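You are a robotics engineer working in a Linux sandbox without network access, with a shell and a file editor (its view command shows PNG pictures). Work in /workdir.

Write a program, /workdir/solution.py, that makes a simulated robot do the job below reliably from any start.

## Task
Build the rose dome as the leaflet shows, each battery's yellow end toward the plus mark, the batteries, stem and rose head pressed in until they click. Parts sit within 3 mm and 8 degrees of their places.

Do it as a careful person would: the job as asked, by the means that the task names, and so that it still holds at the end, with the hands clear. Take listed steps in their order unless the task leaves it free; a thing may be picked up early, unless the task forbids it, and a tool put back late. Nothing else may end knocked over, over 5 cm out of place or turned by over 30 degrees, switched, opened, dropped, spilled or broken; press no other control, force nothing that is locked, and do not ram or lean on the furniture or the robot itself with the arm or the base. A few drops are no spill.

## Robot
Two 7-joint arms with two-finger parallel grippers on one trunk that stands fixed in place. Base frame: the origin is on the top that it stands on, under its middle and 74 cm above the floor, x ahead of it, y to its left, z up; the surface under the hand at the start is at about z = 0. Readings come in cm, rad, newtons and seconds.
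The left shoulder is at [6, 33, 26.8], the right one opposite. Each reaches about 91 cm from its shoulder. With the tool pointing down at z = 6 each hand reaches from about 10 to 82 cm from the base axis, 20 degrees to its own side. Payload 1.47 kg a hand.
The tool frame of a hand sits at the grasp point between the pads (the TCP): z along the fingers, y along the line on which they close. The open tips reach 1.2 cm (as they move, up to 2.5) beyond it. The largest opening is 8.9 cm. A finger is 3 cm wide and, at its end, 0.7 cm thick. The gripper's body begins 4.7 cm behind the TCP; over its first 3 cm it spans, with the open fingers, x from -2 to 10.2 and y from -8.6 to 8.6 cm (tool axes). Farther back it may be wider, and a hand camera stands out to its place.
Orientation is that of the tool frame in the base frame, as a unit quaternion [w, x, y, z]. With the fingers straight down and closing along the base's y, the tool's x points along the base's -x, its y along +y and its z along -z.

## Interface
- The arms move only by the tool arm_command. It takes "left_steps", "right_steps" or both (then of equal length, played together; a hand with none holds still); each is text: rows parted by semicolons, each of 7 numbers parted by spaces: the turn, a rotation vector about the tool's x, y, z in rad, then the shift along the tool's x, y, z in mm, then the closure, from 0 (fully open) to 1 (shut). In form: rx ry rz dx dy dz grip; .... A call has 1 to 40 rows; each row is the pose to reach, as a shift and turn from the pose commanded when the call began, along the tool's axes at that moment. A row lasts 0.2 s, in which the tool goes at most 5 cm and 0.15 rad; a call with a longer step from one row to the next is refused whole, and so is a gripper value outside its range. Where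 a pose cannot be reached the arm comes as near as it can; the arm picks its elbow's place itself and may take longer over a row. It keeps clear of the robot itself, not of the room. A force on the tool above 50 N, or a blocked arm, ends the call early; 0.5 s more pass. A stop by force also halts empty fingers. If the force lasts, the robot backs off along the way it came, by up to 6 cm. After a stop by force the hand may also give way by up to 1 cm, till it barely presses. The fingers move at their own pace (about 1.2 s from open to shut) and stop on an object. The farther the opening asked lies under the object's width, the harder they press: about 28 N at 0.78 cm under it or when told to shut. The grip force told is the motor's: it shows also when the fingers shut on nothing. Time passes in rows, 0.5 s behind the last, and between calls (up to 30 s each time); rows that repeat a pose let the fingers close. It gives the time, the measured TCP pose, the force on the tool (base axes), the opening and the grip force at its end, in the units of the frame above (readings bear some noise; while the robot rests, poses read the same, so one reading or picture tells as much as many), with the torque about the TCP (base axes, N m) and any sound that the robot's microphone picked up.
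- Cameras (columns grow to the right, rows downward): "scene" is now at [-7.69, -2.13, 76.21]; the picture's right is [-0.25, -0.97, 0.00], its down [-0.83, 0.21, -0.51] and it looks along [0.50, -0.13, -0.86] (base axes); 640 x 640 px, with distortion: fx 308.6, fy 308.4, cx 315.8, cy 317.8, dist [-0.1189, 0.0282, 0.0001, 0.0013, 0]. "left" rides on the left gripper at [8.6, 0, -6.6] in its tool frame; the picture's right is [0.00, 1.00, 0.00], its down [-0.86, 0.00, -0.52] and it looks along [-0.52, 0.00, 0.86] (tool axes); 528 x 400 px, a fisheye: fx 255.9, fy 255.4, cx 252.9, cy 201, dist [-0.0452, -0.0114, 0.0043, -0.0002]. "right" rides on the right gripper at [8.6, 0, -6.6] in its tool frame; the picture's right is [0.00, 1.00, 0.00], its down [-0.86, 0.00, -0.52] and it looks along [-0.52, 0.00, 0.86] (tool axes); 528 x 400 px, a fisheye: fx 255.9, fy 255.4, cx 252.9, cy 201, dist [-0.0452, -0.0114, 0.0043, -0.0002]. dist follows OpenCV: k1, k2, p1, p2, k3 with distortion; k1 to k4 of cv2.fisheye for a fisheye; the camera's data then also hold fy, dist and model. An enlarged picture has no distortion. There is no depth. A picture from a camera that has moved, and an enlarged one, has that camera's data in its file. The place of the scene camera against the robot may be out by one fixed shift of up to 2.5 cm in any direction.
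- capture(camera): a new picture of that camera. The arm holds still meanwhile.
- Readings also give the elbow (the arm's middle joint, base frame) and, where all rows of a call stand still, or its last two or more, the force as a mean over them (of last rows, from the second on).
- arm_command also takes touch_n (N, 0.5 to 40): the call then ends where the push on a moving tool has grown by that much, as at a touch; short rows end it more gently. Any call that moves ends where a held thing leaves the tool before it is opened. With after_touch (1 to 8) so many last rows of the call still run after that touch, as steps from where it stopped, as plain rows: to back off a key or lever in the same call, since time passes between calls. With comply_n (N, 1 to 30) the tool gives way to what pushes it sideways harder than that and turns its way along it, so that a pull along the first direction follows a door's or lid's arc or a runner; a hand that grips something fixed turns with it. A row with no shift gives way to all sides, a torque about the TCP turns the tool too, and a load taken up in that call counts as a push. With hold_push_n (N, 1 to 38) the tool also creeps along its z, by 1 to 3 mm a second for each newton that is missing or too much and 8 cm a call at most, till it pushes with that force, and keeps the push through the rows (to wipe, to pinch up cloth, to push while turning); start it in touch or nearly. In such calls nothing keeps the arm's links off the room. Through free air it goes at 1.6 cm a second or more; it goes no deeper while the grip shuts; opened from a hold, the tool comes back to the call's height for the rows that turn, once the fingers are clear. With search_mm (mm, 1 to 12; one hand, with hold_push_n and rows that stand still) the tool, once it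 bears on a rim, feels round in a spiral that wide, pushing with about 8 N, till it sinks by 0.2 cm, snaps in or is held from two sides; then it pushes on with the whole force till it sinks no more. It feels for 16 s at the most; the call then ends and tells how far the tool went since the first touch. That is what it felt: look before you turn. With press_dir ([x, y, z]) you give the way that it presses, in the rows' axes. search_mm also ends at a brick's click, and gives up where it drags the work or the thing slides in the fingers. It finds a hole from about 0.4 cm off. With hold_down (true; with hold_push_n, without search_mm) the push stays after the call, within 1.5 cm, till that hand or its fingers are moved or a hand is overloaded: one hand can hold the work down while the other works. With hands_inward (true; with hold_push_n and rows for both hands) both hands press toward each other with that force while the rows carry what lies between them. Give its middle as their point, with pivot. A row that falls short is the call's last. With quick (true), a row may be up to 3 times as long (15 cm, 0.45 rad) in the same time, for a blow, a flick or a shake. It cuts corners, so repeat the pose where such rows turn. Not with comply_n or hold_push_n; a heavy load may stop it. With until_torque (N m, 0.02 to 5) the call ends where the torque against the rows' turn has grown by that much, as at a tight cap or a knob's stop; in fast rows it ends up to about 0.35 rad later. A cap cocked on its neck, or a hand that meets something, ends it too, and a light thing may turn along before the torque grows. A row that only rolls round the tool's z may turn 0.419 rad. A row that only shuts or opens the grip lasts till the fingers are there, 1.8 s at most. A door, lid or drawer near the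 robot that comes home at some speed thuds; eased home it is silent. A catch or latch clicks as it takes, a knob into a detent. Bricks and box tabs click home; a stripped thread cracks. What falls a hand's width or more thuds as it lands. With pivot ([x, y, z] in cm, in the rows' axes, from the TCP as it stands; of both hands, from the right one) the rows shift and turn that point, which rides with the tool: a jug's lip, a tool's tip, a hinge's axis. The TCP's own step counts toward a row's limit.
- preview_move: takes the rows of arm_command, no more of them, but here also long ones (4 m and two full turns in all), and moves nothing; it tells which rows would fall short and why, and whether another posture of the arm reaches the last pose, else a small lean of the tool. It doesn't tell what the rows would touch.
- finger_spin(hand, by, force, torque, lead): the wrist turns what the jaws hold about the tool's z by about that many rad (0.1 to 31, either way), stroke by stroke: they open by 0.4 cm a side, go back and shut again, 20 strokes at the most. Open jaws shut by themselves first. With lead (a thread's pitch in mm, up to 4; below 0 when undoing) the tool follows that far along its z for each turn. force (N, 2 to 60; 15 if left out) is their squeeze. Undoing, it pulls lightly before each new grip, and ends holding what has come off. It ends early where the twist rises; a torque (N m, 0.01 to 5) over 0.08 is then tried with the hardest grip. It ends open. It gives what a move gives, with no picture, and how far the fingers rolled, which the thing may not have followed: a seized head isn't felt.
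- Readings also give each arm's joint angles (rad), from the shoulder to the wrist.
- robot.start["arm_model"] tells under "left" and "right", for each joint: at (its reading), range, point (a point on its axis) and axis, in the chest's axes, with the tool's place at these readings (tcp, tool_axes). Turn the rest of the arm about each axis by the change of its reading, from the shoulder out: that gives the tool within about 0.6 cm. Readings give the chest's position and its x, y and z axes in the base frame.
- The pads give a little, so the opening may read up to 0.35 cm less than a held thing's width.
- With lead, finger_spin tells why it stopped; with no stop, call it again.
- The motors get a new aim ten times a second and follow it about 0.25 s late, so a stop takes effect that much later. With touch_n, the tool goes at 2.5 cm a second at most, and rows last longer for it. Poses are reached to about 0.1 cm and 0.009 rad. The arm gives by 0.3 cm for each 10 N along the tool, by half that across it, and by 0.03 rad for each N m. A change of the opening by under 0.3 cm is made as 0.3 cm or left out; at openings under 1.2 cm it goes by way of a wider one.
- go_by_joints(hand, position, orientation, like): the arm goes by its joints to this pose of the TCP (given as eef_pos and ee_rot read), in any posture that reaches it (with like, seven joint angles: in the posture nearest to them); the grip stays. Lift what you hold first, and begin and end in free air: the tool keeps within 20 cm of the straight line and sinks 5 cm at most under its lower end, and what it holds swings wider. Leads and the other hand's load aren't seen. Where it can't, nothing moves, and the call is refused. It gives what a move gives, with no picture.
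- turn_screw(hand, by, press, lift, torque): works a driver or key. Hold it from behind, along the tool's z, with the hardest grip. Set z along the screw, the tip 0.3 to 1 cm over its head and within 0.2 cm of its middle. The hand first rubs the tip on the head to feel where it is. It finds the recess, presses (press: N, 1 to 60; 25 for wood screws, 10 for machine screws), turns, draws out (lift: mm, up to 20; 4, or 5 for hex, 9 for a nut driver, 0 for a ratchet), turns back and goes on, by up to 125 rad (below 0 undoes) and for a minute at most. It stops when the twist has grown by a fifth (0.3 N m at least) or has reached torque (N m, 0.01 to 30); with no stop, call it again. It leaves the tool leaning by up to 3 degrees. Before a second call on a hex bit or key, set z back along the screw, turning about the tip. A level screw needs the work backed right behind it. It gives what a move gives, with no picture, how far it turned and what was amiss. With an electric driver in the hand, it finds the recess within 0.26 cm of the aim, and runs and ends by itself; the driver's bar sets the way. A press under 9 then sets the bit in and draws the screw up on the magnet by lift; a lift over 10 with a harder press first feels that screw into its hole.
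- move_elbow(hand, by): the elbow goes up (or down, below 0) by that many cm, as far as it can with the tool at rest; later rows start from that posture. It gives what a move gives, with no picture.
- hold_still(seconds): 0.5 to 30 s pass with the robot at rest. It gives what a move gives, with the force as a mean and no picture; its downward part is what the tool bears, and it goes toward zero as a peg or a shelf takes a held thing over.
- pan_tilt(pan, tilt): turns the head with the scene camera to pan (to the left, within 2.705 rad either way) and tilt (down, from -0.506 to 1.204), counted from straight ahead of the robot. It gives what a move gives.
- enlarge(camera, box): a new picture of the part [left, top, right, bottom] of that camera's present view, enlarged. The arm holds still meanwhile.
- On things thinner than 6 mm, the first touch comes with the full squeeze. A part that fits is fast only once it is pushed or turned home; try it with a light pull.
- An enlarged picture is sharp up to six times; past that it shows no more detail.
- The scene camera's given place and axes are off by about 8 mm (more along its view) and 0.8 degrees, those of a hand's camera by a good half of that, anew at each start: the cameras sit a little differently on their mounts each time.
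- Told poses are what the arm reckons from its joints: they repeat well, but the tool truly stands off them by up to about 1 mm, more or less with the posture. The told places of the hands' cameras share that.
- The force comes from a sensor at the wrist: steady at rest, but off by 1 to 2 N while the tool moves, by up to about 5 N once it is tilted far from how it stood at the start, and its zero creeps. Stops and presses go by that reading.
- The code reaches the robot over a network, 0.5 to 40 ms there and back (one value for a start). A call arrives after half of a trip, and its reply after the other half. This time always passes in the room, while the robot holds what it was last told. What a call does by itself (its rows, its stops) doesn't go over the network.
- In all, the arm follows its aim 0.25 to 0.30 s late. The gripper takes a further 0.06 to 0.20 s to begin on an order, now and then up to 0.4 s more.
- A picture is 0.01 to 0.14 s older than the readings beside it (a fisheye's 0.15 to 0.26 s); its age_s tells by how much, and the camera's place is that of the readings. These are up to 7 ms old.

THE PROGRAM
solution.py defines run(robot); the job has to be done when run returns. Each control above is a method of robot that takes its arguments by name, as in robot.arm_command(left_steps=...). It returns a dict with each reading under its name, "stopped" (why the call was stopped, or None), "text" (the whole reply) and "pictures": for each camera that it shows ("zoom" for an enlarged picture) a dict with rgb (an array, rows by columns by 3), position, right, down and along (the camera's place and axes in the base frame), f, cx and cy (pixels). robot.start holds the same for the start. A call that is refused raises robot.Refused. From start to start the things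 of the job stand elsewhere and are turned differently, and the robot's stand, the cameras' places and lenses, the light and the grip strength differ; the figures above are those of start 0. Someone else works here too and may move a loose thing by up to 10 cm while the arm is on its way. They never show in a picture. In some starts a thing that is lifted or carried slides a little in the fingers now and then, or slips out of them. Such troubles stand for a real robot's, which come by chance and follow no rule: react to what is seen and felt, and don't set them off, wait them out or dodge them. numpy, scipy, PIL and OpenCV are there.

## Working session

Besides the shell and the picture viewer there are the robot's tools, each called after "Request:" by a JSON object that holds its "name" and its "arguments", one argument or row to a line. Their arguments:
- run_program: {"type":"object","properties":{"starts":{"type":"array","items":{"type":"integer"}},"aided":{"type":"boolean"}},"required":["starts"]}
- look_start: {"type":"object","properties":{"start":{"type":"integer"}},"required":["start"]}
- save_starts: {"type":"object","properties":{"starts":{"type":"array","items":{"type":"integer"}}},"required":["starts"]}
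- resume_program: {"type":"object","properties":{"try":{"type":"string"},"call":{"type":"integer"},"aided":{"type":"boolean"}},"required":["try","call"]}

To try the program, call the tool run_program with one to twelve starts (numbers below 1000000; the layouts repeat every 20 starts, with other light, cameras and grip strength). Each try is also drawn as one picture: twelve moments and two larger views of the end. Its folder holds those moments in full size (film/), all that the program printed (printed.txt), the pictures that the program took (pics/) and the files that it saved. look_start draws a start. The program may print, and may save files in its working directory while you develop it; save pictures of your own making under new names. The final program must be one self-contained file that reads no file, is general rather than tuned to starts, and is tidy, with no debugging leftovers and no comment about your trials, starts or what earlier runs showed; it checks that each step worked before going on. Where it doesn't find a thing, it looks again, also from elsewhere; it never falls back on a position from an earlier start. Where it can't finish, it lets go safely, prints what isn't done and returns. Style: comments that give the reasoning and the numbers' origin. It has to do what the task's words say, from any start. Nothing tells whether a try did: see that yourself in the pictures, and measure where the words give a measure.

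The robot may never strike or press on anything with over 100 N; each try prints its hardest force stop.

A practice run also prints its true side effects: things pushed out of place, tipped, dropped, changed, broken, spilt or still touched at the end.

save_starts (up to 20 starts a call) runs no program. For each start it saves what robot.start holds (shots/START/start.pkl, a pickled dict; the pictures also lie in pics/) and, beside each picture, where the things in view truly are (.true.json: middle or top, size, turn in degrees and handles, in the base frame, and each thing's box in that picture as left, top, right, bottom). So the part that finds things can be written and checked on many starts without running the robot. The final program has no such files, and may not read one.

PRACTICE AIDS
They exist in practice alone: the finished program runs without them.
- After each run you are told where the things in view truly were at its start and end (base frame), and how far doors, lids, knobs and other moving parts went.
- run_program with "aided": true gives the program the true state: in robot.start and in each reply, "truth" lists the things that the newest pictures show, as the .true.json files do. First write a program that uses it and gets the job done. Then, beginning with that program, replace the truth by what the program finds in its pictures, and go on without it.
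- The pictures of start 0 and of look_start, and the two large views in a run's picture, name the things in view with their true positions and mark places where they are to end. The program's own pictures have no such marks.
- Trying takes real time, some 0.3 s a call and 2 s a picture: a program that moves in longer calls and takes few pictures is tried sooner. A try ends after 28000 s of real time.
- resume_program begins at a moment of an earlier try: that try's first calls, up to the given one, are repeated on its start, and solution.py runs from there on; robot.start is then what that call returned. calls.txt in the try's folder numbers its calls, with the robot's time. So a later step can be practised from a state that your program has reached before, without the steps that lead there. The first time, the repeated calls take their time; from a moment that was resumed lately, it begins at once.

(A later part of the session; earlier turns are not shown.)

```bash
cd /workdir; ls; ls dev; wc -l dev/*.py; ls runs | tail -20
```

```text
dev
dev_bak_032
dev_bak_036
dev_bak_042
pics
runs
shots
solution.py
start0
sv
__pycache__
a_geom.py
b_arm.py
c_cam.py
cal0.py
d_parts.py
dims.py
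dims2.py
e_things.py
ed.py
f_table.py
fake.py
g_cell.py
h_job.py
held_test.py
leaf0.py
lib.py
lib0.py
mk.sh
mklib.sh
mkx.sh
mont.py
mosaic.py
resume.py
rose0.py
scan0.py
scan1.py
sum.py
survey_prog.py
truth.py
x_exp.py
xlib.py
y_dev.py
z_bowexp.txt
   128 dev/a_geom.py
   426 dev/b_arm.py
   309 dev/c_cam.py
    30 dev/cal0.py
   192 dev/d_parts.py
    23 dev/dims.py
    17 dev/dims2.py
   389 dev/e_things.py
     4 dev/ed.py
   113 dev/f_table.py
    63 dev/fake.py
   197 dev/g_cell.py
   442 dev/h_job.py
    15 dev/held_test.py
    48 dev/leaf0.py
  2276 dev/lib.py
    63 dev/lib0.py
    12 dev/mont.py
    12 dev/mosaic.py
     4 dev/resume.py
    38 dev/rose0.py
    36 dev/scan0.py
    22 dev/scan1.py
    26 dev/sum.py
   944 dev/survey_prog.py
     7 dev/truth.py
   175 dev/x_exp.py
  1392 dev/xlib.py
    82 dev/y_dev.py
  7485 total
043_start120
043_start121
043_start122
043_start123
043_start124
043_start125
043_start126
043_start127
043_start128
043_start129
044_start123
044_start128
045_start122
045_start124
045_start127
045_start129
046_start122
046_start124
046_start125
046_start129
```

```bash
cd /workdir; cat dev/h_job.py
```

```text
# ---------------------------------------------------------------- the job

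SEEN = 0.3      # the share of an outline that has to be found for a thing to count as there
ATTEMPTS = 5


def approach(tool):
    """The way to a grip: from where the fingers clear the part, along them, then straight down."""
    return [tool.shifted(2 * UP - 5.2 * tool.axis), tool.shifted(2 * UP), tool]


class Job(Cell):
    """Builds the dome, part by part: take it, line it up, lower it, press it, look at it."""

    def build(self):
        if not resumed(self):   #D
            self.survey()   #D
        self.survey()   #F
        for part in self.parts:
            if part.seat: continue   #D
            checkpoint(self, part)   #D
            lost = None
            for attempt in range(ATTEMPTS):
                try:
                    log("=====", part.name, self.last["clock"])   #D
                    if attempt:
                        self.let_go()
                    if lost:
                        self.find(lost)
                    self.build_in(part)
                    break
                except Trouble as trouble:
                    print(f"{part.name}: {trouble}")
                    log("TROUBLE", part.name, trouble)   #D
                    lost = trouble.thing if isinstance(trouble, Lost) else None
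            else:
                part.seat = None
                raise Trouble(f"the {part.name} would not go in")

    def build_in(self, part):
        if part.seat is None:
            for thing in (self.base, part):
                if thing.pose is None:
                    self.find(thing)
            hand = self.take(part, self.ways_in)
            if hand is None:
                self.make_way(part)
                hand = self.take(part, self.ways_in)
            if hand is None:
                raise Trouble("no hand has room to take it and build it in")
            self.put_in(hand)
        self.inspect(part)

    def make_way(self, part):
        """Set a neighbour aside that is in the way, or else the part itself, for a better grip."""
        loose = sorted((other for other in self.parts if other.pose and not other.seat and other is not self.stem),
                       key=lambda other: length(other.place - part.place))
        in_the_way = [other for other in loose[:4] if other is not part and self.plan(part, self.ways_in(part), [other])]
        for other in in_the_way + [part] * (part in loose):
            log("MAKE WAY", other.name)   #D
            hand = self.take(other, self.ways_aside)
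            if hand:
                self.gauge_held(hand)
                return self.set_down(hand, self.ways_aside(other))

    # ---- choosing

    def free_seats(self, part):
        taken = [other.seat.p for other in self.built()[1:] if other.name == part.name]
        return [seat for seat in part.seats() if all(length(seat.p - p) > 1 for p in taken)]

    def build_top(self):
        return max(thing.top + (thing.seat.p[2] if thing.seat else 0) for thing in self.built())

    def ways_in(self, part):
        """The part's last stretch to each of its seats, from 2 cm over all that is built so far."""
        seats = [self.base.pose * seat for seat in self.free_seats(part)]
        return [[Pose(at_height(seat.p, self.build_top() + 2), seat.R), seat] for seat in seats]

    def ways_aside(self, part, count=1):
        """Its last stretch to so many bare patches of the table, near by and in easy reach, in eight turns."""
        pose = part.pose or self.origin
        place = pose(part.middle)
        spots = np.mgrid[20:51:2.5, -50:51:2.5, 1:2].reshape(3, -1).T
        # Tall things need a wider berth than flat ones: the gripper's body is 8 cm wider than the fingers.
        room = np.min([np.minimum(distance(spots), distance(spots + 9 * UP) - 8 * (distance(spots + 9 * UP) < 14))
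                       for distance in self.obstacles([part])[1:]], 0)
        room = np.minimum(room, length(spots[:, None, :2] - FEET).min(1) - 15)
        merit, ends = np.minimum(room, part.core + 8) - 0.05 * length(spots - place), []
        foot = pose.shifted(-at_height(place, part.lowest(pose)))
        for _ in range(count):
            spot = spots[merit.argmax()]
            merit[length(spots - spot) < 12] = -np.inf
            ends += [upright(at_height(spot, 0), turn) * foot for turn in ROUND[::2]]
        return [[end.shifted(6 * UP), end] for end in ends]

    def reach(self, hand, ways, gap, touched):
        """What each of the tool's ways costs this hand, with the other one parked."""
        keys = np.round([[*way[-1].p, *way[-1].R.ravel()] for way in ways], 2) + 0.0
        _, first, back = np.unique(keys, axis=0, return_index=True, return_inverse=True)
        return hand.postures([ways[i] for i in first], gap, touched, other=False)[0][back.ravel()]

    def touched(self, part):
        """What the hand comes near on purpose when it takes the part."""
        return [part] + self.built() * self.on_base(part)

    def finger_room(self, part, ignore=()):
        """For each grip, the room round the fingers while they close."""
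        fingers = np.vstack([finger_spheres(gap) for gap in np.linspace(np.mean(part.widths), part.wide, 3)])
        takes = [part.pose * grip for grip, _ in part.grips]
        # Raised by 0.45 cm, so that what the part stands on does not count as being in the way.
        spheres = placed(np.array([take.p + 0.45 * UP for take in takes]), np.array([take.R for take in takes]), fingers)
        return room_left(spheres, self.obstacles(self.touched(part) + list(ignore)))

    def plan(self, part, ends, ignore=()):
        """The hands and grips (by number) that can take the part and bring it down one of the ways ends, the best first."""
        takes = [approach(part.pose * grip)[::2] for grip, _ in part.grips]
        puts = [[pose * grip for pose in way] for grip, _ in part.grips for way in ends]
        room = self.finger_room(part, ignore)
        own = np.array([cost for _, cost in part.grips]) + 12 * np.maximum(0, 0.55 - room) + 2.5 * part.tries
        own[room < -0.15] = np.inf
        options = []
        for hand in self.hands:
            costs = own + self.reach(hand, takes, part.wide, self.touched(part) + list(ignore))
            if np.isfinite(costs).any():
                costs += self.reach(hand, puts, np.mean(part.widths), self.built()).reshape(len(takes), -1).min(1)
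                options += [(cost, hand, k) for k, cost in enumerate(costs) if np.isfinite(cost)]
        options.sort(key=lambda option: option[0])
        log("plan", part.name, len(options), [(round(c, 1), h.name[0], round(float(np.arcsin(-part.grips[k][0].R[2, 0])), 2), room[k].round(2)) for c, h, k in options[:3]])   #D
        return [option[1:] for option in options]

    # ---- taking

    def take(self, part, ends):
        """Look at the part, grip it and lift it; gives the hand, or None if there is no room for that.

        ends(part) gives the ways down which the part is to go afterwards.
        """
        on_base = self.on_base(part)
        if not on_base:
            options = self.plan(part, ends(part))
            self.glance(options[0][0] if options else self.hands[int(part.place[1] < 0)], part)
        for _ in range(3):
            before, room = part.pose, self.finger_room(part)
            for hand, k in self.plan(part, ends(part))[:6]:
                hand.set_gap(part.wide)
                grip = part.grips[k][0]
                way = approach(before * grip)[::2]
                views = self.sight(hand, way[0], part.extent(before), way, self.touched(part))
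                if views:
                    hand.glide(way[0])
                    break
            else:
                return None
            pose, score = part.gauge_built(views, before) if on_base and part.green else part.gauge(views, before)
            show(f"take_{part.name}", views, [(pose, part.outline)])   #D
            log("gauge", pose.p, "moved", pose.p - before.p, "yaw %.1f tilt %.1f score %.2f" % (np.degrees(pose.yaw), np.degrees(pose.tilt), score))   #D
            if score < SEEN:
                part.tries[k] += 1
                part.misses.append(part.place)
                raise Trouble("from close by it is not where it was seen")
            self.record(part, pose)
            # The grip was chosen for the rough pose; it holds good if the exact one is much the same.
            if (length(pose(grip.p) - before(grip.p)) < 1.2 and length(rotvec(pose.R @ before.R.T)) < 0.4
                    and self.finger_room(part)[k] > min(0.3, room[k] - 0.1)):
                break
        part.tries[k] += 1
        hover, over, tool = approach(part.pose * grip)
        hand.glide(hover)
        if hand.follow([over, tool], step=0.5, touch_n=5) and hand.pose.p[2] - tool.p[2] > 0.25:
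            raise Trouble("the fingers met something on their way down")
        hand.set_gap(part.squeeze)
        log("closed", hand.gap, hand.reading("finger_force"), "off", hand.pose.p - tool.p, "F", hand.force)   #D
        if not hand.grips(part):
            raise Trouble(f"the fingers closed to {hand.gap:.1f} cm, and not on it")
        hand.part, hand.held, self.origin = part, hand.pose.inverse() * part.pose, part.pose
        self.record(part, None)
        if on_base:
            hand.glide(tool.shifted((self.build_top() + 2 - self.origin.p[2]) * UP), step=1.2)
        else:
            hand.glide(over, hover, step=1.2)
        return hand

    def gauge_held(self, hand):
        """See how the part sits in the fingers now."""
        part = hand.part
        points = hand.held(part.held_outline(hand.held.inverse()(hand.camera.p))[:, :3])
        middle, radius = points.mean(0), length(points - points.mean(0)).max()
        here = hand.aim
        if part.green:
            hand.follow([self.backdrop(hand, here(middle), radius + 0.3)])
        view = hand.shot(hand.pose(points), 1.5)
        log("backdrop", hand.aim.p - here.p)   #D
        hand.glide(here)
        guess = view.tool * hand.held
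        view.load = ()
        pose, score = part.gauge_held(view, guess)
        show(f"held_{part.name}", view, [(pose, part.held_outline)])   #D
        log("held", (pose.p - guess.p) @ view.tool.R, np.degrees(rotvec(pose.R @ guess.R.T) @ view.tool.R), "score %.2f" % score, "gap", hand.gap)   #D
        if score >= SEEN:
            hand.held = view.tool.inverse() * pose

    # ---- building in

    def landmarks(self):
        """Outlines in the base's frame: one by which the build is found, and that of its free top."""
        if not self.cover.seat:
            return base_outline, base_outline
        if self.dome.seat:
            return (moved(self.dome.seat, knob_outline),) * 2
        if not self.stem.seat:
            return moved(self.cover.seat, cover_outline), post_outline
        moss = moved(self.cover.seat, moss_outline)

        def mound(eye):
            return np.vstack([moss(eye), plinth_outline(eye)])
        bare = self.built()[-1]
        if bare is self.stem or bare.height + bare.top < 11:
            low = POST_TOP + 0.6 if bare is self.stem else bare.height + 1.9
            return mound, lambda eye: shaft_outline(low, self.stem.height + STEM_LENGTH, eye)
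        return mound, mound

    def gauge_base(self, views, whole, top):
        turn = 0.05 if whole is base_outline else FIXED
        standing = upright(at_height(self.base.pose.p, 0), self.base.pose.yaw)
        pose, score = locate(views, whole, [standing], 1.6, [0.3, 0.3, 0.04, FIXED, FIXED, turn])
        if score < 0.7 * SEEN:   # the build itself hides much of it
            show("lost_base", views, [(pose, whole)])   #D
            raise Lost(self.base)
        exact, share = fit(views, top, pose, [0.08, 0.08, 0.03, FIXED, FIXED, FIXED], 0.15)
        show("base", views, [(pose, whole), (exact, top)])   #D
        log("base", pose.p, "moved", pose.p - self.base.pose.p, "yaw %.1f score %.2f" % (np.degrees(pose.yaw), score), "top", exact.p - pose.p, "%.2f" % share)   #D
        self.record(self.base, exact if share > 0.5 else pose)

    def line_up(self, hand, part):
        """Bring the part over the best of its seats and measure both; gives that seat."""
        seats = self.free_seats(part)
        ways = [[pose * hand.held.inverse() for pose in way] for way in self.ways_in(part)]
        costs = self.reach(hand, ways, hand.gap, self.built())
        points = self.base.pose(np.vstack([all_round(outline) for outline in self.landmarks()]))
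        for i in np.argsort(costs)[:4]:
            views = np.isfinite(costs[i]) and self.sight(hand, ways[i][0], points, ways[i], self.built())
            if views:
                self.gauge_base(views, *self.landmarks())
                self.gauge_held(hand)
                hand.glide(ways[i][0])
                return seats[i]
        raise Trouble("there is no room to bring it over the base")

    def sink(self, hand, goal, till=-0.8, force=3, step=0.4):
        """Go straight down, at most till so far over goal; True if the load bears on something first."""
        if hand.aim.p[2] < goal.p[2] + till:
            return False
        stopped = hand.follow([Pose(at_height(hand.aim.p, goal.p[2] + till), goal.R)], step=step, touch_n=force)
        if stopped: log("lowered", hand.pose.p - goal.p, "F", hand.force - self.unloaded, "M", hand.reading("moment"), hand.gap, force)   #D
        return bool(stopped)

    def lower(self, hand, pose):
        """Lower the part to pose, feeling for the way in where it lands on a rim. True when it is down."""
        part = hand.part
        goal, clicks = pose * hand.held.inverse(), self.clicks
        hand.glide(Pose(at_height(goal.p, hand.aim.p[2]), goal.R))
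        self.unloaded = hand.force
        if self.sink(hand, goal, part.lead + 0.4):
            return False
        for force in part.pushes:
            # A stop takes 0.25 s, so the rim is passed slowly.
            bears = self.sink(hand, goal, part.lead - 0.5, force, 0.15) or self.sink(hand, goal, force=force, step=0.3)
            over = hand.pose.p[2] - goal.p[2]
            if self.clicks > clicks or not bears or over < part.slack:
                return bears or self.clicks > clicks
            if over > part.lead - 0.6 and force == 6:   # a mere graze would have given way to that
                hand.send([hand.aim] * 3, hold_push_n=5, search_mm=3, press_dir=[round(float(v), 3) for v in -hand.aim.R[2]])
                log("SEARCH", hand.pose.p - goal.p, self.last["text"][:0], self.last["stopped"])   #D
                if self.clicks > clicks:
                    return True
        # Held askew, it may jam on its guide; let go, it slides down by itself.
        return not part.click and over < part.lead - 1.0

    def press(self, hand, clicks):
        """Push down in steps of up to 8 N till the part clicks; 40 N is more than any of them needs."""
        # A push from a bent arm also pushes toward its shoulder; the aim is moved against that.
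        out = hand.aim.p - hand.chain.shoulder
        sway = out * [1, 1, 0] * out[2] / (out[:2] @ out[:2])
        for _ in range(26):
            felt = hand.force - self.unloaded
            if self.clicks > clicks or felt[2] > 40:
                break
            sink = 0.03 * min(8, 44 - felt[2])
            stopped = hand.send([hand.aim.shifted(sink * (sway - UP) + 0.01 * felt * [1, 1, 0])])
            log("  press", hand.pose.p, hand.force - self.unloaded, hand.gap)   #D
            if stopped:
                break
        hand.send([Pose(hand.pose.p, hand.aim.R)])
        return self.clicks > clicks

    def withdrawn(self, hand):
        """The tool's pose raised in the plane of the pads, till the fingers are 2 cm over the build."""
        across = hand.aim.R[:, 1]
        way = UP - across * across[2]
        lowest = hand.aim(finger_spheres(hand.gap)[:, :3])[:, 2].min() - 0.35
        return hand.aim.shifted(max(self.build_top() + 2 - lowest, 0) * way / way[2])

    def put_in(self, hand):
        """Carry the hand's part to the base, low over the table, set it in its place and let go."""
        part = hand.part
        for _ in range(3):
            seat, clicks = self.line_up(hand, part), self.clicks
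            above = hand.aim
            try:
                down = self.lower(hand, self.base.pose * seat) and (not part.click or self.press(hand, clicks))
            except Lost:   # it has slid out right over its place, so that is where it is looked for
                down = True
            if down:
                hand.part, part.seat, part.fast = None, seat, self.clicks > clicks
                self.record(part, self.base.pose * seat)
                self.builder = hand, self.base.pose.inverse() * self.withdrawn(hand)
                hand.set_gap(part.loose)
                return hand.glide(self.withdrawn(hand), step=1.5)
            hand.glide(Pose(at_height(hand.aim.p, above.p[2]), hand.aim.R), step=1.0)
        raise Trouble("it does not go home")

    def view_built(self, part):
        """The pose in which a part is seen in the build, with the hand clear of it."""
        hand, above = self.builder
        # The base is light and goes along with whatever steers a part, so it is measured in the same pictures.
        marks = (plinth_outline,) * 2 if part is self.dome else () if self.dome.seat else self.landmarks()
        points = np.vstack([self.base.pose(all_round(mark)) for mark in marks] + [part.extent(part.pose)] * (part is not self.dome))
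        sights = (self.sight(hand, self.base.pose * Pose(R=rot(turn * UP)) * above, points)
                  for turn in (0, 0.8, -0.8, 1.6, -1.6, np.pi))
        views = next(filter(None, sights), None)
        if not views:
            raise Trouble(f"there is no room to look at the {part.name} in its place")
        if marks:
            self.gauge_base(views, *marks)
        pose, score = part.gauge_built(views, part.pose)
        show(f"inspect_{part.name}", views, [(pose, part.outline)])   #D
        log("inspect", pose.p - part.pose.p, "turn %.1f score %.2f" % (np.degrees(length(rotvec(pose.R @ part.pose.R.T))), score))   #D
        return pose if score >= SEEN else None

    def inspect(self, part):
        """See that the part stays in its place; if not, it counts as loose again."""
        pose = self.view_built(part)
        if pose is None:
            part.seat = None
            raise Lost(part)
        off, turn = pose.p - part.pose.p, length(rotvec(pose.R @ part.pose.R.T))
        if max(length(off[:2]), abs(off[2])) > part.play or turn > np.radians(5.5) or part.click and not part.fast:
            part.seat, part.pose = None, pose
            raise Trouble(f"it sits loose, {length(off):.1f} cm and {np.degrees(turn):.0f} degrees off its place")
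        if self.dome.seat:
            self.centre_dome(pose if part is self.dome else self.view_built(self.dome))
        if part is not self.parts[-1]:
            self.glance(self.builder[0], self.base)

    def centre_dome(self, pose):
        """Nothing guides the dome, and the bow may drag it; it has to be seen well within the task's 3 mm."""
        for allowed in (0.16, 0.19, 0.22, 0.25):
            if pose is None:
                raise Trouble("the dome's foot is not to be seen on the base")
            if length((pose.p - self.dome.pose.p)[:2]) < allowed:
                return
            self.shift_dome(pose, (self.dome.pose.p - pose.p) * [1, 1, 0])
            pose = self.view_built(self.dome)
        raise Trouble("the dome does not stay in the middle of the base")

    def shift_dome(self, pose, by):
        """Lift the dome a little by the top of its knob, across the bow's loops, and shift it."""
        hand, dome = self.builder[0], self.dome
        pose = upright(pose.p, self.base.pose.yaw)
        options = grips([0, np.pi], LEANS[:5], FLANGE + 1.55, KNOB_TOP - 0.6, 2.1)
        ways = [approach(pose * grip)[::2] for grip, _ in options]
        k = np.argmin(self.reach(hand, ways, dome.wide, self.built()) + [cost for _, cost in options])
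        hand.set_gap(dome.wide)
        views = self.sight(hand, ways[k][0], dome.extent(pose), ways[k], self.built())
        if not views:
            raise Trouble("there is no room to take the dome by its knob")
        # The knob is measured itself, so that closing on it does not move the dome.
        knob, score = fit(views, knob_outline, pose, [0.1, 0.1, 0.03, FIXED, FIXED, FIXED])
        show("knob", views, [(knob, knob_outline)])   #D
        hover, over, tool = approach((knob if score >= SEEN else pose) * options[k][0])
        hand.glide(hover)
        if not hand.follow([over, tool], step=0.5, touch_n=5):
            hand.set_gap(0)
            foot = hand.pose.inverse()(pose.p)
            log("SHIFT", by, knob.p - pose.p, round(score, 2), hand.gap, hand.pose.p - tool.p)   #D
            hand.glide(tool.shifted(0.4 * UP), step=0.2)
            hand.align(foot, pose.p + by)
            self.sink(hand, tool, step=0.15)
            hand.set_gap(dome.wide)
        hand.glide(over, hover, step=1.5)

    # ---- putting aside

    def set_down(self, hand, ends):
        """Put what the hand holds down at the end of one of these ways of the part, or else elsewhere, and go up."""
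        part = hand.part
        spare = self.ways_aside(part, 5)
        ways = [[pose * hand.held.inverse() for pose in way] for way in ends + spare]
        chosen = hand.go(ways, [0] * len(ends) + [6] * len(spare), touched=self.boards)
        self.unloaded = hand.force   #D
        # With no way to anywhere, it is at least lowered onto what is under it.
        self.sink(hand, hand.aim.shifted(-part.lowest(hand.aim * hand.held) * UP) if chosen is None else ways[chosen][-1])
        self.record(part, hand.pose * hand.held)
        hand.part = None
        hand.set_gap(part.wide)
        hand.glide(*approach(hand.aim)[1::-1], step=1.5)
        self.overhead(hand, part.place)

    def let_go(self):
        """After trouble: put back what a hand holds, open the fingers and go up."""
        for hand in self.hands:
            if hand.part:
                hand.follow([hand.aim.shifted(UP)])
                self.set_down(hand, [[self.origin.shifted(6 * UP), self.origin]])
            elif hand.pose.p[2] < 28:
                hand.set_gap(min(hand.gap + 1.2, FULL_GAP))
                hand.follow(approach(hand.aim)[1::-1], step=1.5)
                self.overhead(hand, hand.pose.p)

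    def stand_back(self):
        """Leave both hands empty and out at the sides."""
        for step in (self.let_go, self.let_go, *(partial(self.park, hand) for hand in self.hands)):
            try:
                step()
            except (Trouble, self.robot.Refused) as trouble:
                print(f"While standing back: {trouble}.")


def run(robot):
    job = Job(robot)
    try:
        if not experiment(job):   #D
            job.build()   #D
        job.build()   #F
    except (Trouble, robot.Refused) as trouble:
        print(f"Stopped: {trouble}.")
        log("GAVE UP", trouble)   #D
    job.stand_back()
    undone = [part.name for part in job.parts if part.seat is None]
    print(f"Not built in: {', '.join(undone)}." if undone else "The rose dome is built.")
    log("END", job.last["clock"])   #D
```

```bash
cd /workdir; dev/mk.sh; cat dev/mk.sh; cat dev/e_things.py
```

```text
2276 solution.py
#!/bin/bash
# dev build (with logging) -> solution.py and dev/lib.py; "mk.sh final" strips the dev lines (#D); #F lines are final-only
cd /workdir
if [ "$1" = final ]; then cat dev/[a-h]_*.py | grep -v '#D$' | sed 's/   #F$//' > solution.py; else cat dev/[a-h]_*.py dev/y_dev.py | grep -v '#F$' > dev/lib.py; cp dev/lib.py solution.py; fi
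python3 -c "import solution"; wc -l solution.py
# ---------------------------------------------------------------- the things on the table

ABOVE = 100 * UP
FIXED = 0.002   # as a spread: this turn is not to be fitted


def by_hue(rows):
    """The same rows, deaf to brightness: shadows and black things then count for nothing."""
    cues = rows[:, 9:]
    tinted = np.ptp(cues, axis=1, keepdims=True) > 0
    return np.hstack([rows[:, :9], np.where(tinted, 1.5 * (cues - cues.mean(1, keepdims=True)), cues)])


def widened(rows, by):
    """The same rows, scanned with a longer step from inside to outside."""
    return rows * ([1] * 6 + [by] * 3 + [1] * 3)


def beads(radius, z, size, count, turn=0.0):
    """So many spheres of this size on a level circle."""
    middles = radius * heading(turn + np.arange(count) * TURN / count) + z * UP
    return np.column_stack([middles, np.full(count, size)])


def pole(heights, size):
    return np.array([(0, 0, z, size) for z in heights], float)


class Thing:
    """Something that is found from above and that the arms keep clear of."""

    middle = np.zeros(3)   # the point by which it is found, in its own frame
    raised = 0.0           # how high its foot is expected

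    def __init__(self, name, outline, solid, turns, core, sure, plan=None, pitch=0.25):
        self.name, self.outline = name, outline
        self.solid = np.vstack(solid)   # spheres that fill it
        self.top = (self.solid[:, 2] + self.solid[:, 3]).max()
        self.turns = turns              # how often it looks the same in a full turn; 0: round
        self.core = core                # radius of the patch of table that it has to itself
        self.sure = sure                # scan score from which it counts as seen
        self.plan = outline(ABOVE) if plan is None else plan   # what the scan looks for
        self.pitch = pitch              # the scan's cell
        self.pose = None                # unknown till it is seen, and while it is held
        self.seat = None                # its pose in the base's frame, once it is built in
        self.last_place = 30 * X        # where to begin looking for it
        self.misses = []                # places where a close look did not find it

    @property
    def place(self):
        return self.pose(self.middle)

    def yaws(self):
        """Steps that move its outer edge by under three scan cells."""
        if not self.turns:
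            return np.zeros(1)
        span = TURN / self.turns
        return np.linspace(0, span, int(span * length(self.plan[:, :2]).max() / (2.6 * self.pitch)) + 2)[:-1]

    def from_scan(self, pose, view):
        """Its pose, given where the scan found its plan; of like turns the one it had before."""
        if self.pose is None or self.turns == 1:
            return pose
        turn = wrap(pose.yaw - self.pose.yaw, TURN / self.turns) if self.turns else 0.0
        return upright(pose.p, self.pose.yaw + turn)

    def gauge(self, views, guess):
        """Its exact pose from close views, with the share of its outline that was seen there."""
        turns = np.linspace(-0.35, 0.35, 9) if self.turns else [0.0]
        return locate(views, self.outline, [guess * Pose(R=rot(turn * UP)) for turn in turns], 1.6,
                      [0.3, 0.3, 0.5, FIXED, FIXED, 0.1 if self.turns else FIXED])

    def spheres(self, pose):
        return placed(pose.p[None], pose.R[None], self.solid)[0]

    def lowest(self, pose):
        """The height of its underside."""
        return pose.p[2] if pose.tilt < 0.1 else (self.spheres(pose)[:, 2:] @ [1, -1]).min()

    def extent(self, pose):
        """Points all over what is measured of it, by which a picture is framed."""
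        return pose(all_round(self.outline))

    def obstacles(self):
        return [balls(self.spheres(self.pose))]


class Board(Thing):
    """A wooden plate; parts may lie on it."""

    def __init__(self, name, half, pegs, turns, sure, pitch):
        super().__init__(name, slab_outline(*half), pegs, turns, 0, sure, pitch=pitch)
        self.half = np.array(half)

    def from_scan(self, pose, view):
        """Fingers pass close by its edges and pegs, so the scan's coarse steps are not good enough."""
        pose = super().from_scan(pose, view)
        exact, score = fit([view], self.outline, pose, [0.4, 0.4, FIXED, FIXED, FIXED, 0.04], 0.8)
        return exact if score > 0.3 else pose

    def obstacles(self):
        return super().obstacles() + [block(self.pose, self.half)]


class Base(Thing):
    def __init__(self):
        cradles = [(x, y, 2.8, 1.0) for x in (-1.9, 0, 1.9) for y in (CRADLE_Y, -CRADLE_Y)]
        super().__init__("base", base_outline, [cradles, pole([3.0, 3.9, 4.8, 5.7], 0.72)], 1, 7.0, 0.72,
                         base_outline(ABOVE)[::2], 0.33)
        # What the scan sees of it when the cover hides its marks, and when the dome is on as well.
        covered = np.vstack([rim(PLINTH_TOP, PLINTH_R, PAPER, n=48), by_hue(rim(DECK + 1.5, 5.2, GREEN))])
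        knob = np.vstack([rim(PLINTH_TOP + FLANGE, 1.7, YELLOW, n=16), rim(PLINTH_TOP + KNOB_TOP, 1.0, YELLOW, n=8)])
        self.covered, self.domed = (Thing("base", None, self.solid, 0, 7.0, sure, plan, 0.33)
                                    for sure, plan in ((0.6, covered), (0.3, np.vstack([covered, knob]))))

    def from_scan(self, pose, view):
        """The parts are lined up with its marks, so the scan's steps of 10 degrees are not good enough."""
        exact, score = fit([view], base_outline, pose, [0.4, 0.4, FIXED, FIXED, FIXED, 0.15], 0.6)
        return exact if score > 0.3 else pose

    def obstacles(self):
        return super().obstacles() + [cylinder(self.pose.p, PLINTH_R, PLINTH_TOP), cylinder(self.pose.p, 5.3, DECK)]


class Leaflet(Thing):
    def __init__(self):
        super().__init__("leaflet", leaflet_outline, [pole([0], 0)], 1, 0, 0.45,
                         widened(leaflet_outline(ABOVE), 1.5), 0.5)

    def yaws(self):
        return np.radians(np.arange(-30, 31, 2.0))   # it stands facing the robot

    def obstacles(self):
        back, face = self.pose.inverse(), unit([-LEAFLET_TOP, 0, LEAFLET_BACK])

        def distance(points):
            p = back(points)
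            return np.maximum.reduce([p @ face, np.abs(p[..., 1]) - 21, p[..., 2] - LEAFLET_TOP, p[..., 0] - 19.3])
        return [distance]


# ---------------------------------------------------------------- the parts and their grips

ROUND = np.arange(16) * TURN / 16
LEANS = (0.0, 0.22, -0.22, 0.42, -0.42, 0.6, -0.6)


def grips(sides, leans, low, contact, width, across=0.0, ahead=0.0):
    """Grips from above, as (tool pose in the part's frame, cost), the camera toward each of sides.

    The fingers' lowest corner is at height low, and at height contact the pads' middle is on
    the part's axis, but for across (along the tool's y) and ahead (the axis toward the camera).
    """
    made = []
    for lean in leans:
        slope, rise = np.tan(abs(lean)) + 1e-9, contact - low
        covered = min(rise / slope, 2 * FINGER_HALF / np.cos(lean) - rise * slope)
        way = 1 if lean >= 0 else -1
        for side in sides:
            R = pointing_down(side, lean)
            corner = low * UP + (way * (covered - rise * slope) / 2 - ahead) * heading(side)
            made.append((Pose(corner + R @ [-way * FINGER_HALF, across, -tip_reach(width)], R),
                         3 * abs(lean) + 8 * lean ** 2))
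    return made


def along_leaves(count, leans, low, contact, width, across):
    """One pad on a leaf's tip, the other against the two leaves opposite."""
    leaves = np.arange(count) * TURN / count
    return [grip for way in (1, -1)
            for grip in grips(leaves + way * np.pi / 2, leans, low, contact, width, way * across)]


class Part(Thing):
    """A thing that is built in: how it is gripped and where it goes."""

    click = False    # it has to be pressed home
    heavy = False    # it has to hang straight
    clear = False    # the camera sees through it
    green = False    # it is hard to tell from the green build behind it
    squeeze = 0.0    # the opening that is asked for to hold it
    pushes = 3, 6, 4, 9  # the forces with which it is helped onto its guide and along it
    slack = 0.4      # it is down when it bears within so much of its height
    play = 0.6       # seen farther from the axis, it is not on its guide

    def fitting(self, grips, widths, wide, height, lead, **traits):
        self.grips = grips
        self.widths = widths       # least and greatest opening while it is held
        self.wide = wide           # the opening with which the fingers come to it
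        self.loose = wide          # and that with which they leave it
        self.height = height       # of its foot in the finished dome
        self.lead = lead           # how far above that it meets what guides it
        self.held_outline = self.outline
        self.fast = False          # whether it has clicked
        self.tries = np.zeros(len(grips))   # how often each grip has come to nothing
        vars(self).update(traits)
        return self

    def seats(self):
        """Its poses in the finished dome, in the base's frame; the leaflet lines all up with x."""
        count = self.turns or len(ROUND)
        return [upright(self.height * UP, k * TURN / count) for k in range(count)]

    def gauge_built(self, views, due):
        """Its pose in the build. Green on green, any edge counts; clutter alone then scores under 0.3."""
        if self.clear:
            return locate(views, dome_foot_outline, [due], 0.9, [0.3, 0.3, FIXED, FIXED, FIXED, FIXED])
        if self.green:
            pose, score = fit(views, lambda eye: self.outline(eye) * ([1] * 9 + [0] * 3), due,
                              [0.15, 0.15, 0.2, FIXED, FIXED, 0.08 if self.turns else FIXED])
            if score > 0.42:
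                return pose, score
        return self.gauge(views, due)

    def gauge_held(self, view, guess):
        """Its pose in the fingers. One view tells depth poorly, so that is trusted unless it has slid."""
        spread = np.array([0.3, 0.15, 0.04, 0.02, 0.05, 0.1 if self.turns else FIXED])
        found, _ = search(view, self.held_outline, [guess], 1.3, view.tool.axis)
        fits = [fit([view], self.held_outline, start, spread, frame=view.tool.R) for start in (guess, found)]
        # Mostly it has stayed where it was; a slide has to explain clearly more edges.
        stayed, slid = (score * len(in_picture(view, pose, self.held_outline)[0]) for pose, score in fits)
        pose, score = fits[int(slid > 1.15 * stayed)]
        if length(pose.p - guess.p) > 0.25:
            spread[2], spread[4] = 0.5, 0.12
            pose, score = fit([view], self.held_outline, pose, spread, frame=view.tool.R)
        return pose, score


class Battery(Part):
    def __init__(self):
        solid = [(x, 0, CELL_R, CELL_R) for x in np.linspace(-1.8, 1.8, 5)]
        super().__init__("battery", battery_outline, solid, 1, 1.0, 0.75, by_hue(battery_outline(ABOVE)))
        # The fingers have to fit between the cradle's lugs, 3.4 cm apart and 1.1 cm above its foot.
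        # It first bears on the clips, 0.65 cm above its place.
        self.fitting(grips([0, np.pi], LEANS, 0.25, 1.1, 1.4), (1.1, 1.7), 2.7, CRADLE_Z + 0.05, 1.5,
                     click=True, slack=0.9, loose=2.2)

    def seats(self):
        """In either cradle, rolled by 0.2 rad: leaning so, the inner finger misses the post."""
        middle = Pose(CELL_R * UP)
        return [Pose([0, side * CRADLE_Y, self.height]) * middle * Pose(R=rot(-0.2 * side * X)) * middle.inverse()
                for side in (1, -1)]


class Rose(Part):
    """It lies on its side, x upward. The pads take its bloom from above; the tool leans to stand it up."""

    middle = BLOOM_Z * UP

    def __init__(self):
        solid = [pole([BLOOM_Z], BLOOM_R), pole([0.6], 0.85), pole([1.8], 1.1)]
        super().__init__("rose head", socket_outline, solid, 0, 2.0, 0.85, by_hue(rim(BLOOM_R, 2.3, RED)), 0.4)
        made = []
        for lean in np.radians([35, 45, 55, 65, 75, 85]):
            for side in (0.0, 0.2, -0.2):
                R = pointing_down(side, lean)
                # The tips reach 1.3 cm past the bloom's middle.
                made.append((Pose(self.middle + R[:, 2] * (1.3 - tip_reach(5.0)), R), 2 * abs(lean - 0.9) + 5 * abs(side)))
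        self.fitting(made, (4.0, 5.9), 7.0, 11.6, 0.9, click=True, green=True, play=1.6)

    def lying(self, foot, bloom):
        axis = unit(bloom - foot)
        return Pose(foot, axes_from(axis, np.cross(axis, UP) + 1e-6 * Y))

    def bloom(self, views, guess):
        """The middle of the red ball near guess, or None."""
        points = []
        for view in views:
            red = view.shades[..., 0] - view.shades[..., 1:].max(-1) > 0.55
            pixels = np.argwhere(ndimage.binary_opening(red))[:, ::-1].astype(np.int32)
            pixels = pixels[length(pixels - view.pixels(guess)) < 3.6 * view.scale(guess)]
            if len(pixels) < 6 * view.scale(guess) ** 2:   # its outline holds about 15 square cm
                return None
            hull = cv2.moments(cv2.convexHull(pixels))
            points.append(view.camera.p + view.rays(np.array([hull["m10"], hull["m01"]]) / hull["m00"]))
        return crossing([view.camera.p for view in views], points, guess)

    def pointing(self, views, bloom):
        """Its pose with the socket in the greenest of all directions round the bloom."""
        k = np.arange(1500) + 0.5   # a golden-angle spiral spreads directions evenly
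        rise = 1 - 2 * k / len(k)
        ways = heading(2.39996 * k) * np.sqrt(1 - rise ** 2)[:, None] + UP * rise[:, None]
        ways = ways[ways[:, 2] > -0.42]   # lower, the socket would be in the table
        score = 0
        for view in views:
            green = view.shades[..., 1] - view.shades[..., 0]
            green = cv2.GaussianBlur(np.clip(green - np.median(green), 0, 0.3), (0, 0), 0.35 * view.scale(bloom))
            score = score + sample(green, view.pixels(bloom + 3.6 * ways)[:, None])[:, 0]
        return self.lying(bloom + BLOOM_Z * ways[score.argmax()], bloom)

    def from_scan(self, pose, view):
        return self.pointing([view], pose.p + BLOOM_R * UP)

    def gauge(self, views, guess):
        bloom = self.bloom(views, guess(self.middle))
        if bloom is None:
            return guess, 0.0
        if guess.tilt < 0.3:   # upright, it hides its socket
            return guess.shifted(bloom - guess(self.middle)), 1.0
        pose, score = fit(views, socket_outline, self.pointing(views, bloom), [0.3, 0.3, 0.3, 0.1, 0.1, 0.1], 0.4)
        return self.lying(pose.p, bloom), score

    gauge_built = gauge

    def extent(self, pose):
        return pose(np.vstack([np.zeros(3), self.middle + BLOOM_R * np.vstack([np.eye(3), -np.eye(3)])]))

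    def gauge_held(self, view, guess):
        """Squeezed, the bloom stays where it is but may turn, so the socket is looked for all round."""
        found, _ = search(view, socket_outline, [guess], 1.3, view.camera.axis)
        pose, score = fit([view], socket_outline, found, [0.3, 0.3, 0.3, 0.1, 0.1, 0.1])
        return Pose(pose.p, between(guess.axis, guess(self.middle) - pose.p) @ guess.R), score


class Bow(Part):
    """It is soft: the fingers squash it along the line on which they close, and it springs back."""

    def __init__(self):
        loops = [beads(r, z, size, 2) for r, z, size in ((2.2, 0.8, 0.6), (3.7, 1.0, 1.0), (3.9, 1.9, 0.9))]
        tails = [beads(r, 0.4, size, 2, np.radians(-48)) for r, size in ((2.4, 0.5), (3.9, 0.8))]
        super().__init__("bow", bow_outline, [pole([0.6], 1.4), *loops, *tails], 2, 1.5, 0.62, by_hue(bow_outline(ABOVE)))
        # The pads take its ring between loops and tails; asked for 1.95 cm, they hold it with about 7 N.
        # The ring is oval then, yet just wide enough for the knob's edge to enter, at which it springs round.
        self.fitting(grips([-0.47, np.pi - 0.47], LEANS, 0.2, 0.8, 2.4), (1.6, 3.2), 4.3, PLINTH_TOP + FLANGE,
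                     KNOB_TOP - FLANGE, squeeze=1.95)

    def gauge_built(self, views, due):
        """The knob tells where it has to be; only its turn is open."""
        def outline(eye):
            return past_post(bow_outline(eye), eye, KNOB_R, KNOB_TOP - FLANGE)
        return max((fit(views, outline, due * Pose(R=rot(turn * UP)), [0.1, 0.1, 0.2, FIXED, FIXED, 0.05])
                    for turn in np.linspace(-0.48, 0.48, 13)), key=lambda found: found[1])

    def gauge_held(self, view, guess):
        across = guess.R.T @ view.tool.R[:, 1]
        squash = np.eye(3) - (1 - view.gap / (2 * BOW_R)) * np.outer(across, across)
        self.held_outline = moved(Pose(R=squash), bow_outline)
        return super().gauge_held(view, guess)


def leaf_part(name, outline, count, height, leaf, sure, pitch, plan):
    solid = [pole([0.6, height - 0.6], 0.65)] + [beads(r, z, size, count) for r, z, size in leaf]
    return Part(name, outline, solid, count, 0.7, sure, plan, pitch)


def make_parts():
    """The parts in the leaflet's order."""
    solid = [beads(3.9, 1.3, 1.35, 16), beads(2.0, 1.4, 1.3, 6), pole([2.8], 1.25)]
    cover = Part("moss cover", cover_outline, solid, 0, 5.0, 0.65,
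                 by_hue(np.vstack([rim(1.5, 5.2, GREEN), rim(4, 1.2, -YELLOW, n=12)])), 0.4)
    cover.fitting(grips(ROUND, LEANS, 2.95, 3.6, 2.3), (1.9, 2.7), 3.8, DECK, 1.75)

    ring = Part("light ring", ring_outline, [beads(1.7, 0.55, 0.58, 12)], 8, 2.0, 0.73, ring_outline(ABOVE)[:56], 0.2)
    ring.fitting(grips(ROUND, LEANS, 0.2, 0.7, 4.3), (3.8, 4.9), 5.8, 5.2, 1.2)

    shaft = np.vstack([rim(z, STEM_R, GREEN, n=8) for z in (3, 4, 5, 6, 7, 7.5)] + [rim(2, HUB_R, GREEN, n=16)])
    stem = Part("stem", stem_outline, [pole(np.arange(0.3, 7.5, 0.59), 0.33), pole([1.8], 0.68)], 0, 0.7, 0.5, shaft, 0.2)
    # It stands in a socket of the peg board. The tips take it just over its collar, and push on that.
    stem.fitting(grips(ROUND, LEANS[:3], 2.1, 3.6, 0.6, ahead=0.7), (0.3, 0.9), 2.4, 4.8, 1.6,
                 click=True, green=True, raised=1.2, held_outline=stem_foot_outline)

    pair = leaf_part("leaf pair", pair_outline, 2, 1.8, [(1.5, 1.1, 0.8), (2.5, 1.3, 1.2), (3.8, 1.5, 0.8)],
                     0.7, 0.25, pair_outline(ABOVE)[:-48])
    # Pinched by its leaves' edges it would roll; leaning, the fingers reach its hub with one corner.
    pair.fitting(grips([0, np.pi], [0.42, -0.42], 0.9, 1.3, 1.3) + grips([0, np.pi], [0.6, -0.6], 0.7, 1.1, 1.3),
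                 (1.1, 1.7), 2.7, 6.8, 5.7, green=True)

    trio = leaf_part("leaf trio", trio_outline, 3, 1.8, [(1.4, 1.2, 0.6), (2.3, 1.2, 0.8)],
                     0.72, 0.25, trio_outline(ABOVE)[:-48])
    trio.fitting(along_leaves(3, LEANS, 0.3, 1.3, 4.8, 0.78), (3.4, 5.3), 6.2, 8.6, 3.9, green=True)

    star = leaf_part("sepal star", star_outline, 5, 1.2, [(1.4, 1.0, 0.45)], 0.5, 0.2,
                     np.vstack([star_outline(ABOVE)[:-48], widened(by_hue(rim(1.1, 1.55, GREEN, n=20)), 3.5)]))
    star.fitting(along_leaves(5, LEANS, 0.2, 1.05, 3.45, 0.17), (2.7, 3.9), 4.8, 10.4, 2.1, green=True)

    # The thin gold band is scanned as two steps, each with its inner sample on the band.
    band = [rim(0.2, DOME_R - 0.1 + 0.27 * way, way * (YELLOW + DARK), n=24) for way in (1, -1)]
    dome = Part("dome", knob_outline, [beads(5.1, 1.0, 1.0, 16), pole([6.1, 9, 11.6], 6.1), pole([18, 19.7], 1.2)], 0, 5.8,
                0.36, np.vstack(band + [rim(FLANGE, 1.66, YELLOW, n=32), rim(20.5, KNOB_R, YELLOW, n=16)]))
    dome.fitting(grips(ROUND, LEANS[:5], 18.5, 19.7, 2.1), (1.7, 2.5), 4.0, PLINTH_TOP, 3.6, heavy=True, clear=True,
                 pushes=(3, 3, 3), slack=0.7, play=0.9, held_outline=band_outline)
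    return [Battery(), Battery(), cover, ring, stem, pair, trio, star, Rose(), dome, Bow()]


def make_boards():
    """The peg board, with the stem's socket at (-8.5, 4), and the small battery rest."""
    pegs = [(0, 4, 1.7, 0.3), (8.5, 4, 1.7, 0.3), (-5.5, -4.5, 1.7, 0.3), (5.5, -4.5, 1.7, 0.3), (-8.5, 4, 1.9, 0.9)]
    return [Board("peg board", (12, 8, 1.0), pegs, 2, 0.55, 0.5), Board("rest", (4, 4, 0.8), [pole([0], 0)], 4, 0.58, 0.33)]
```

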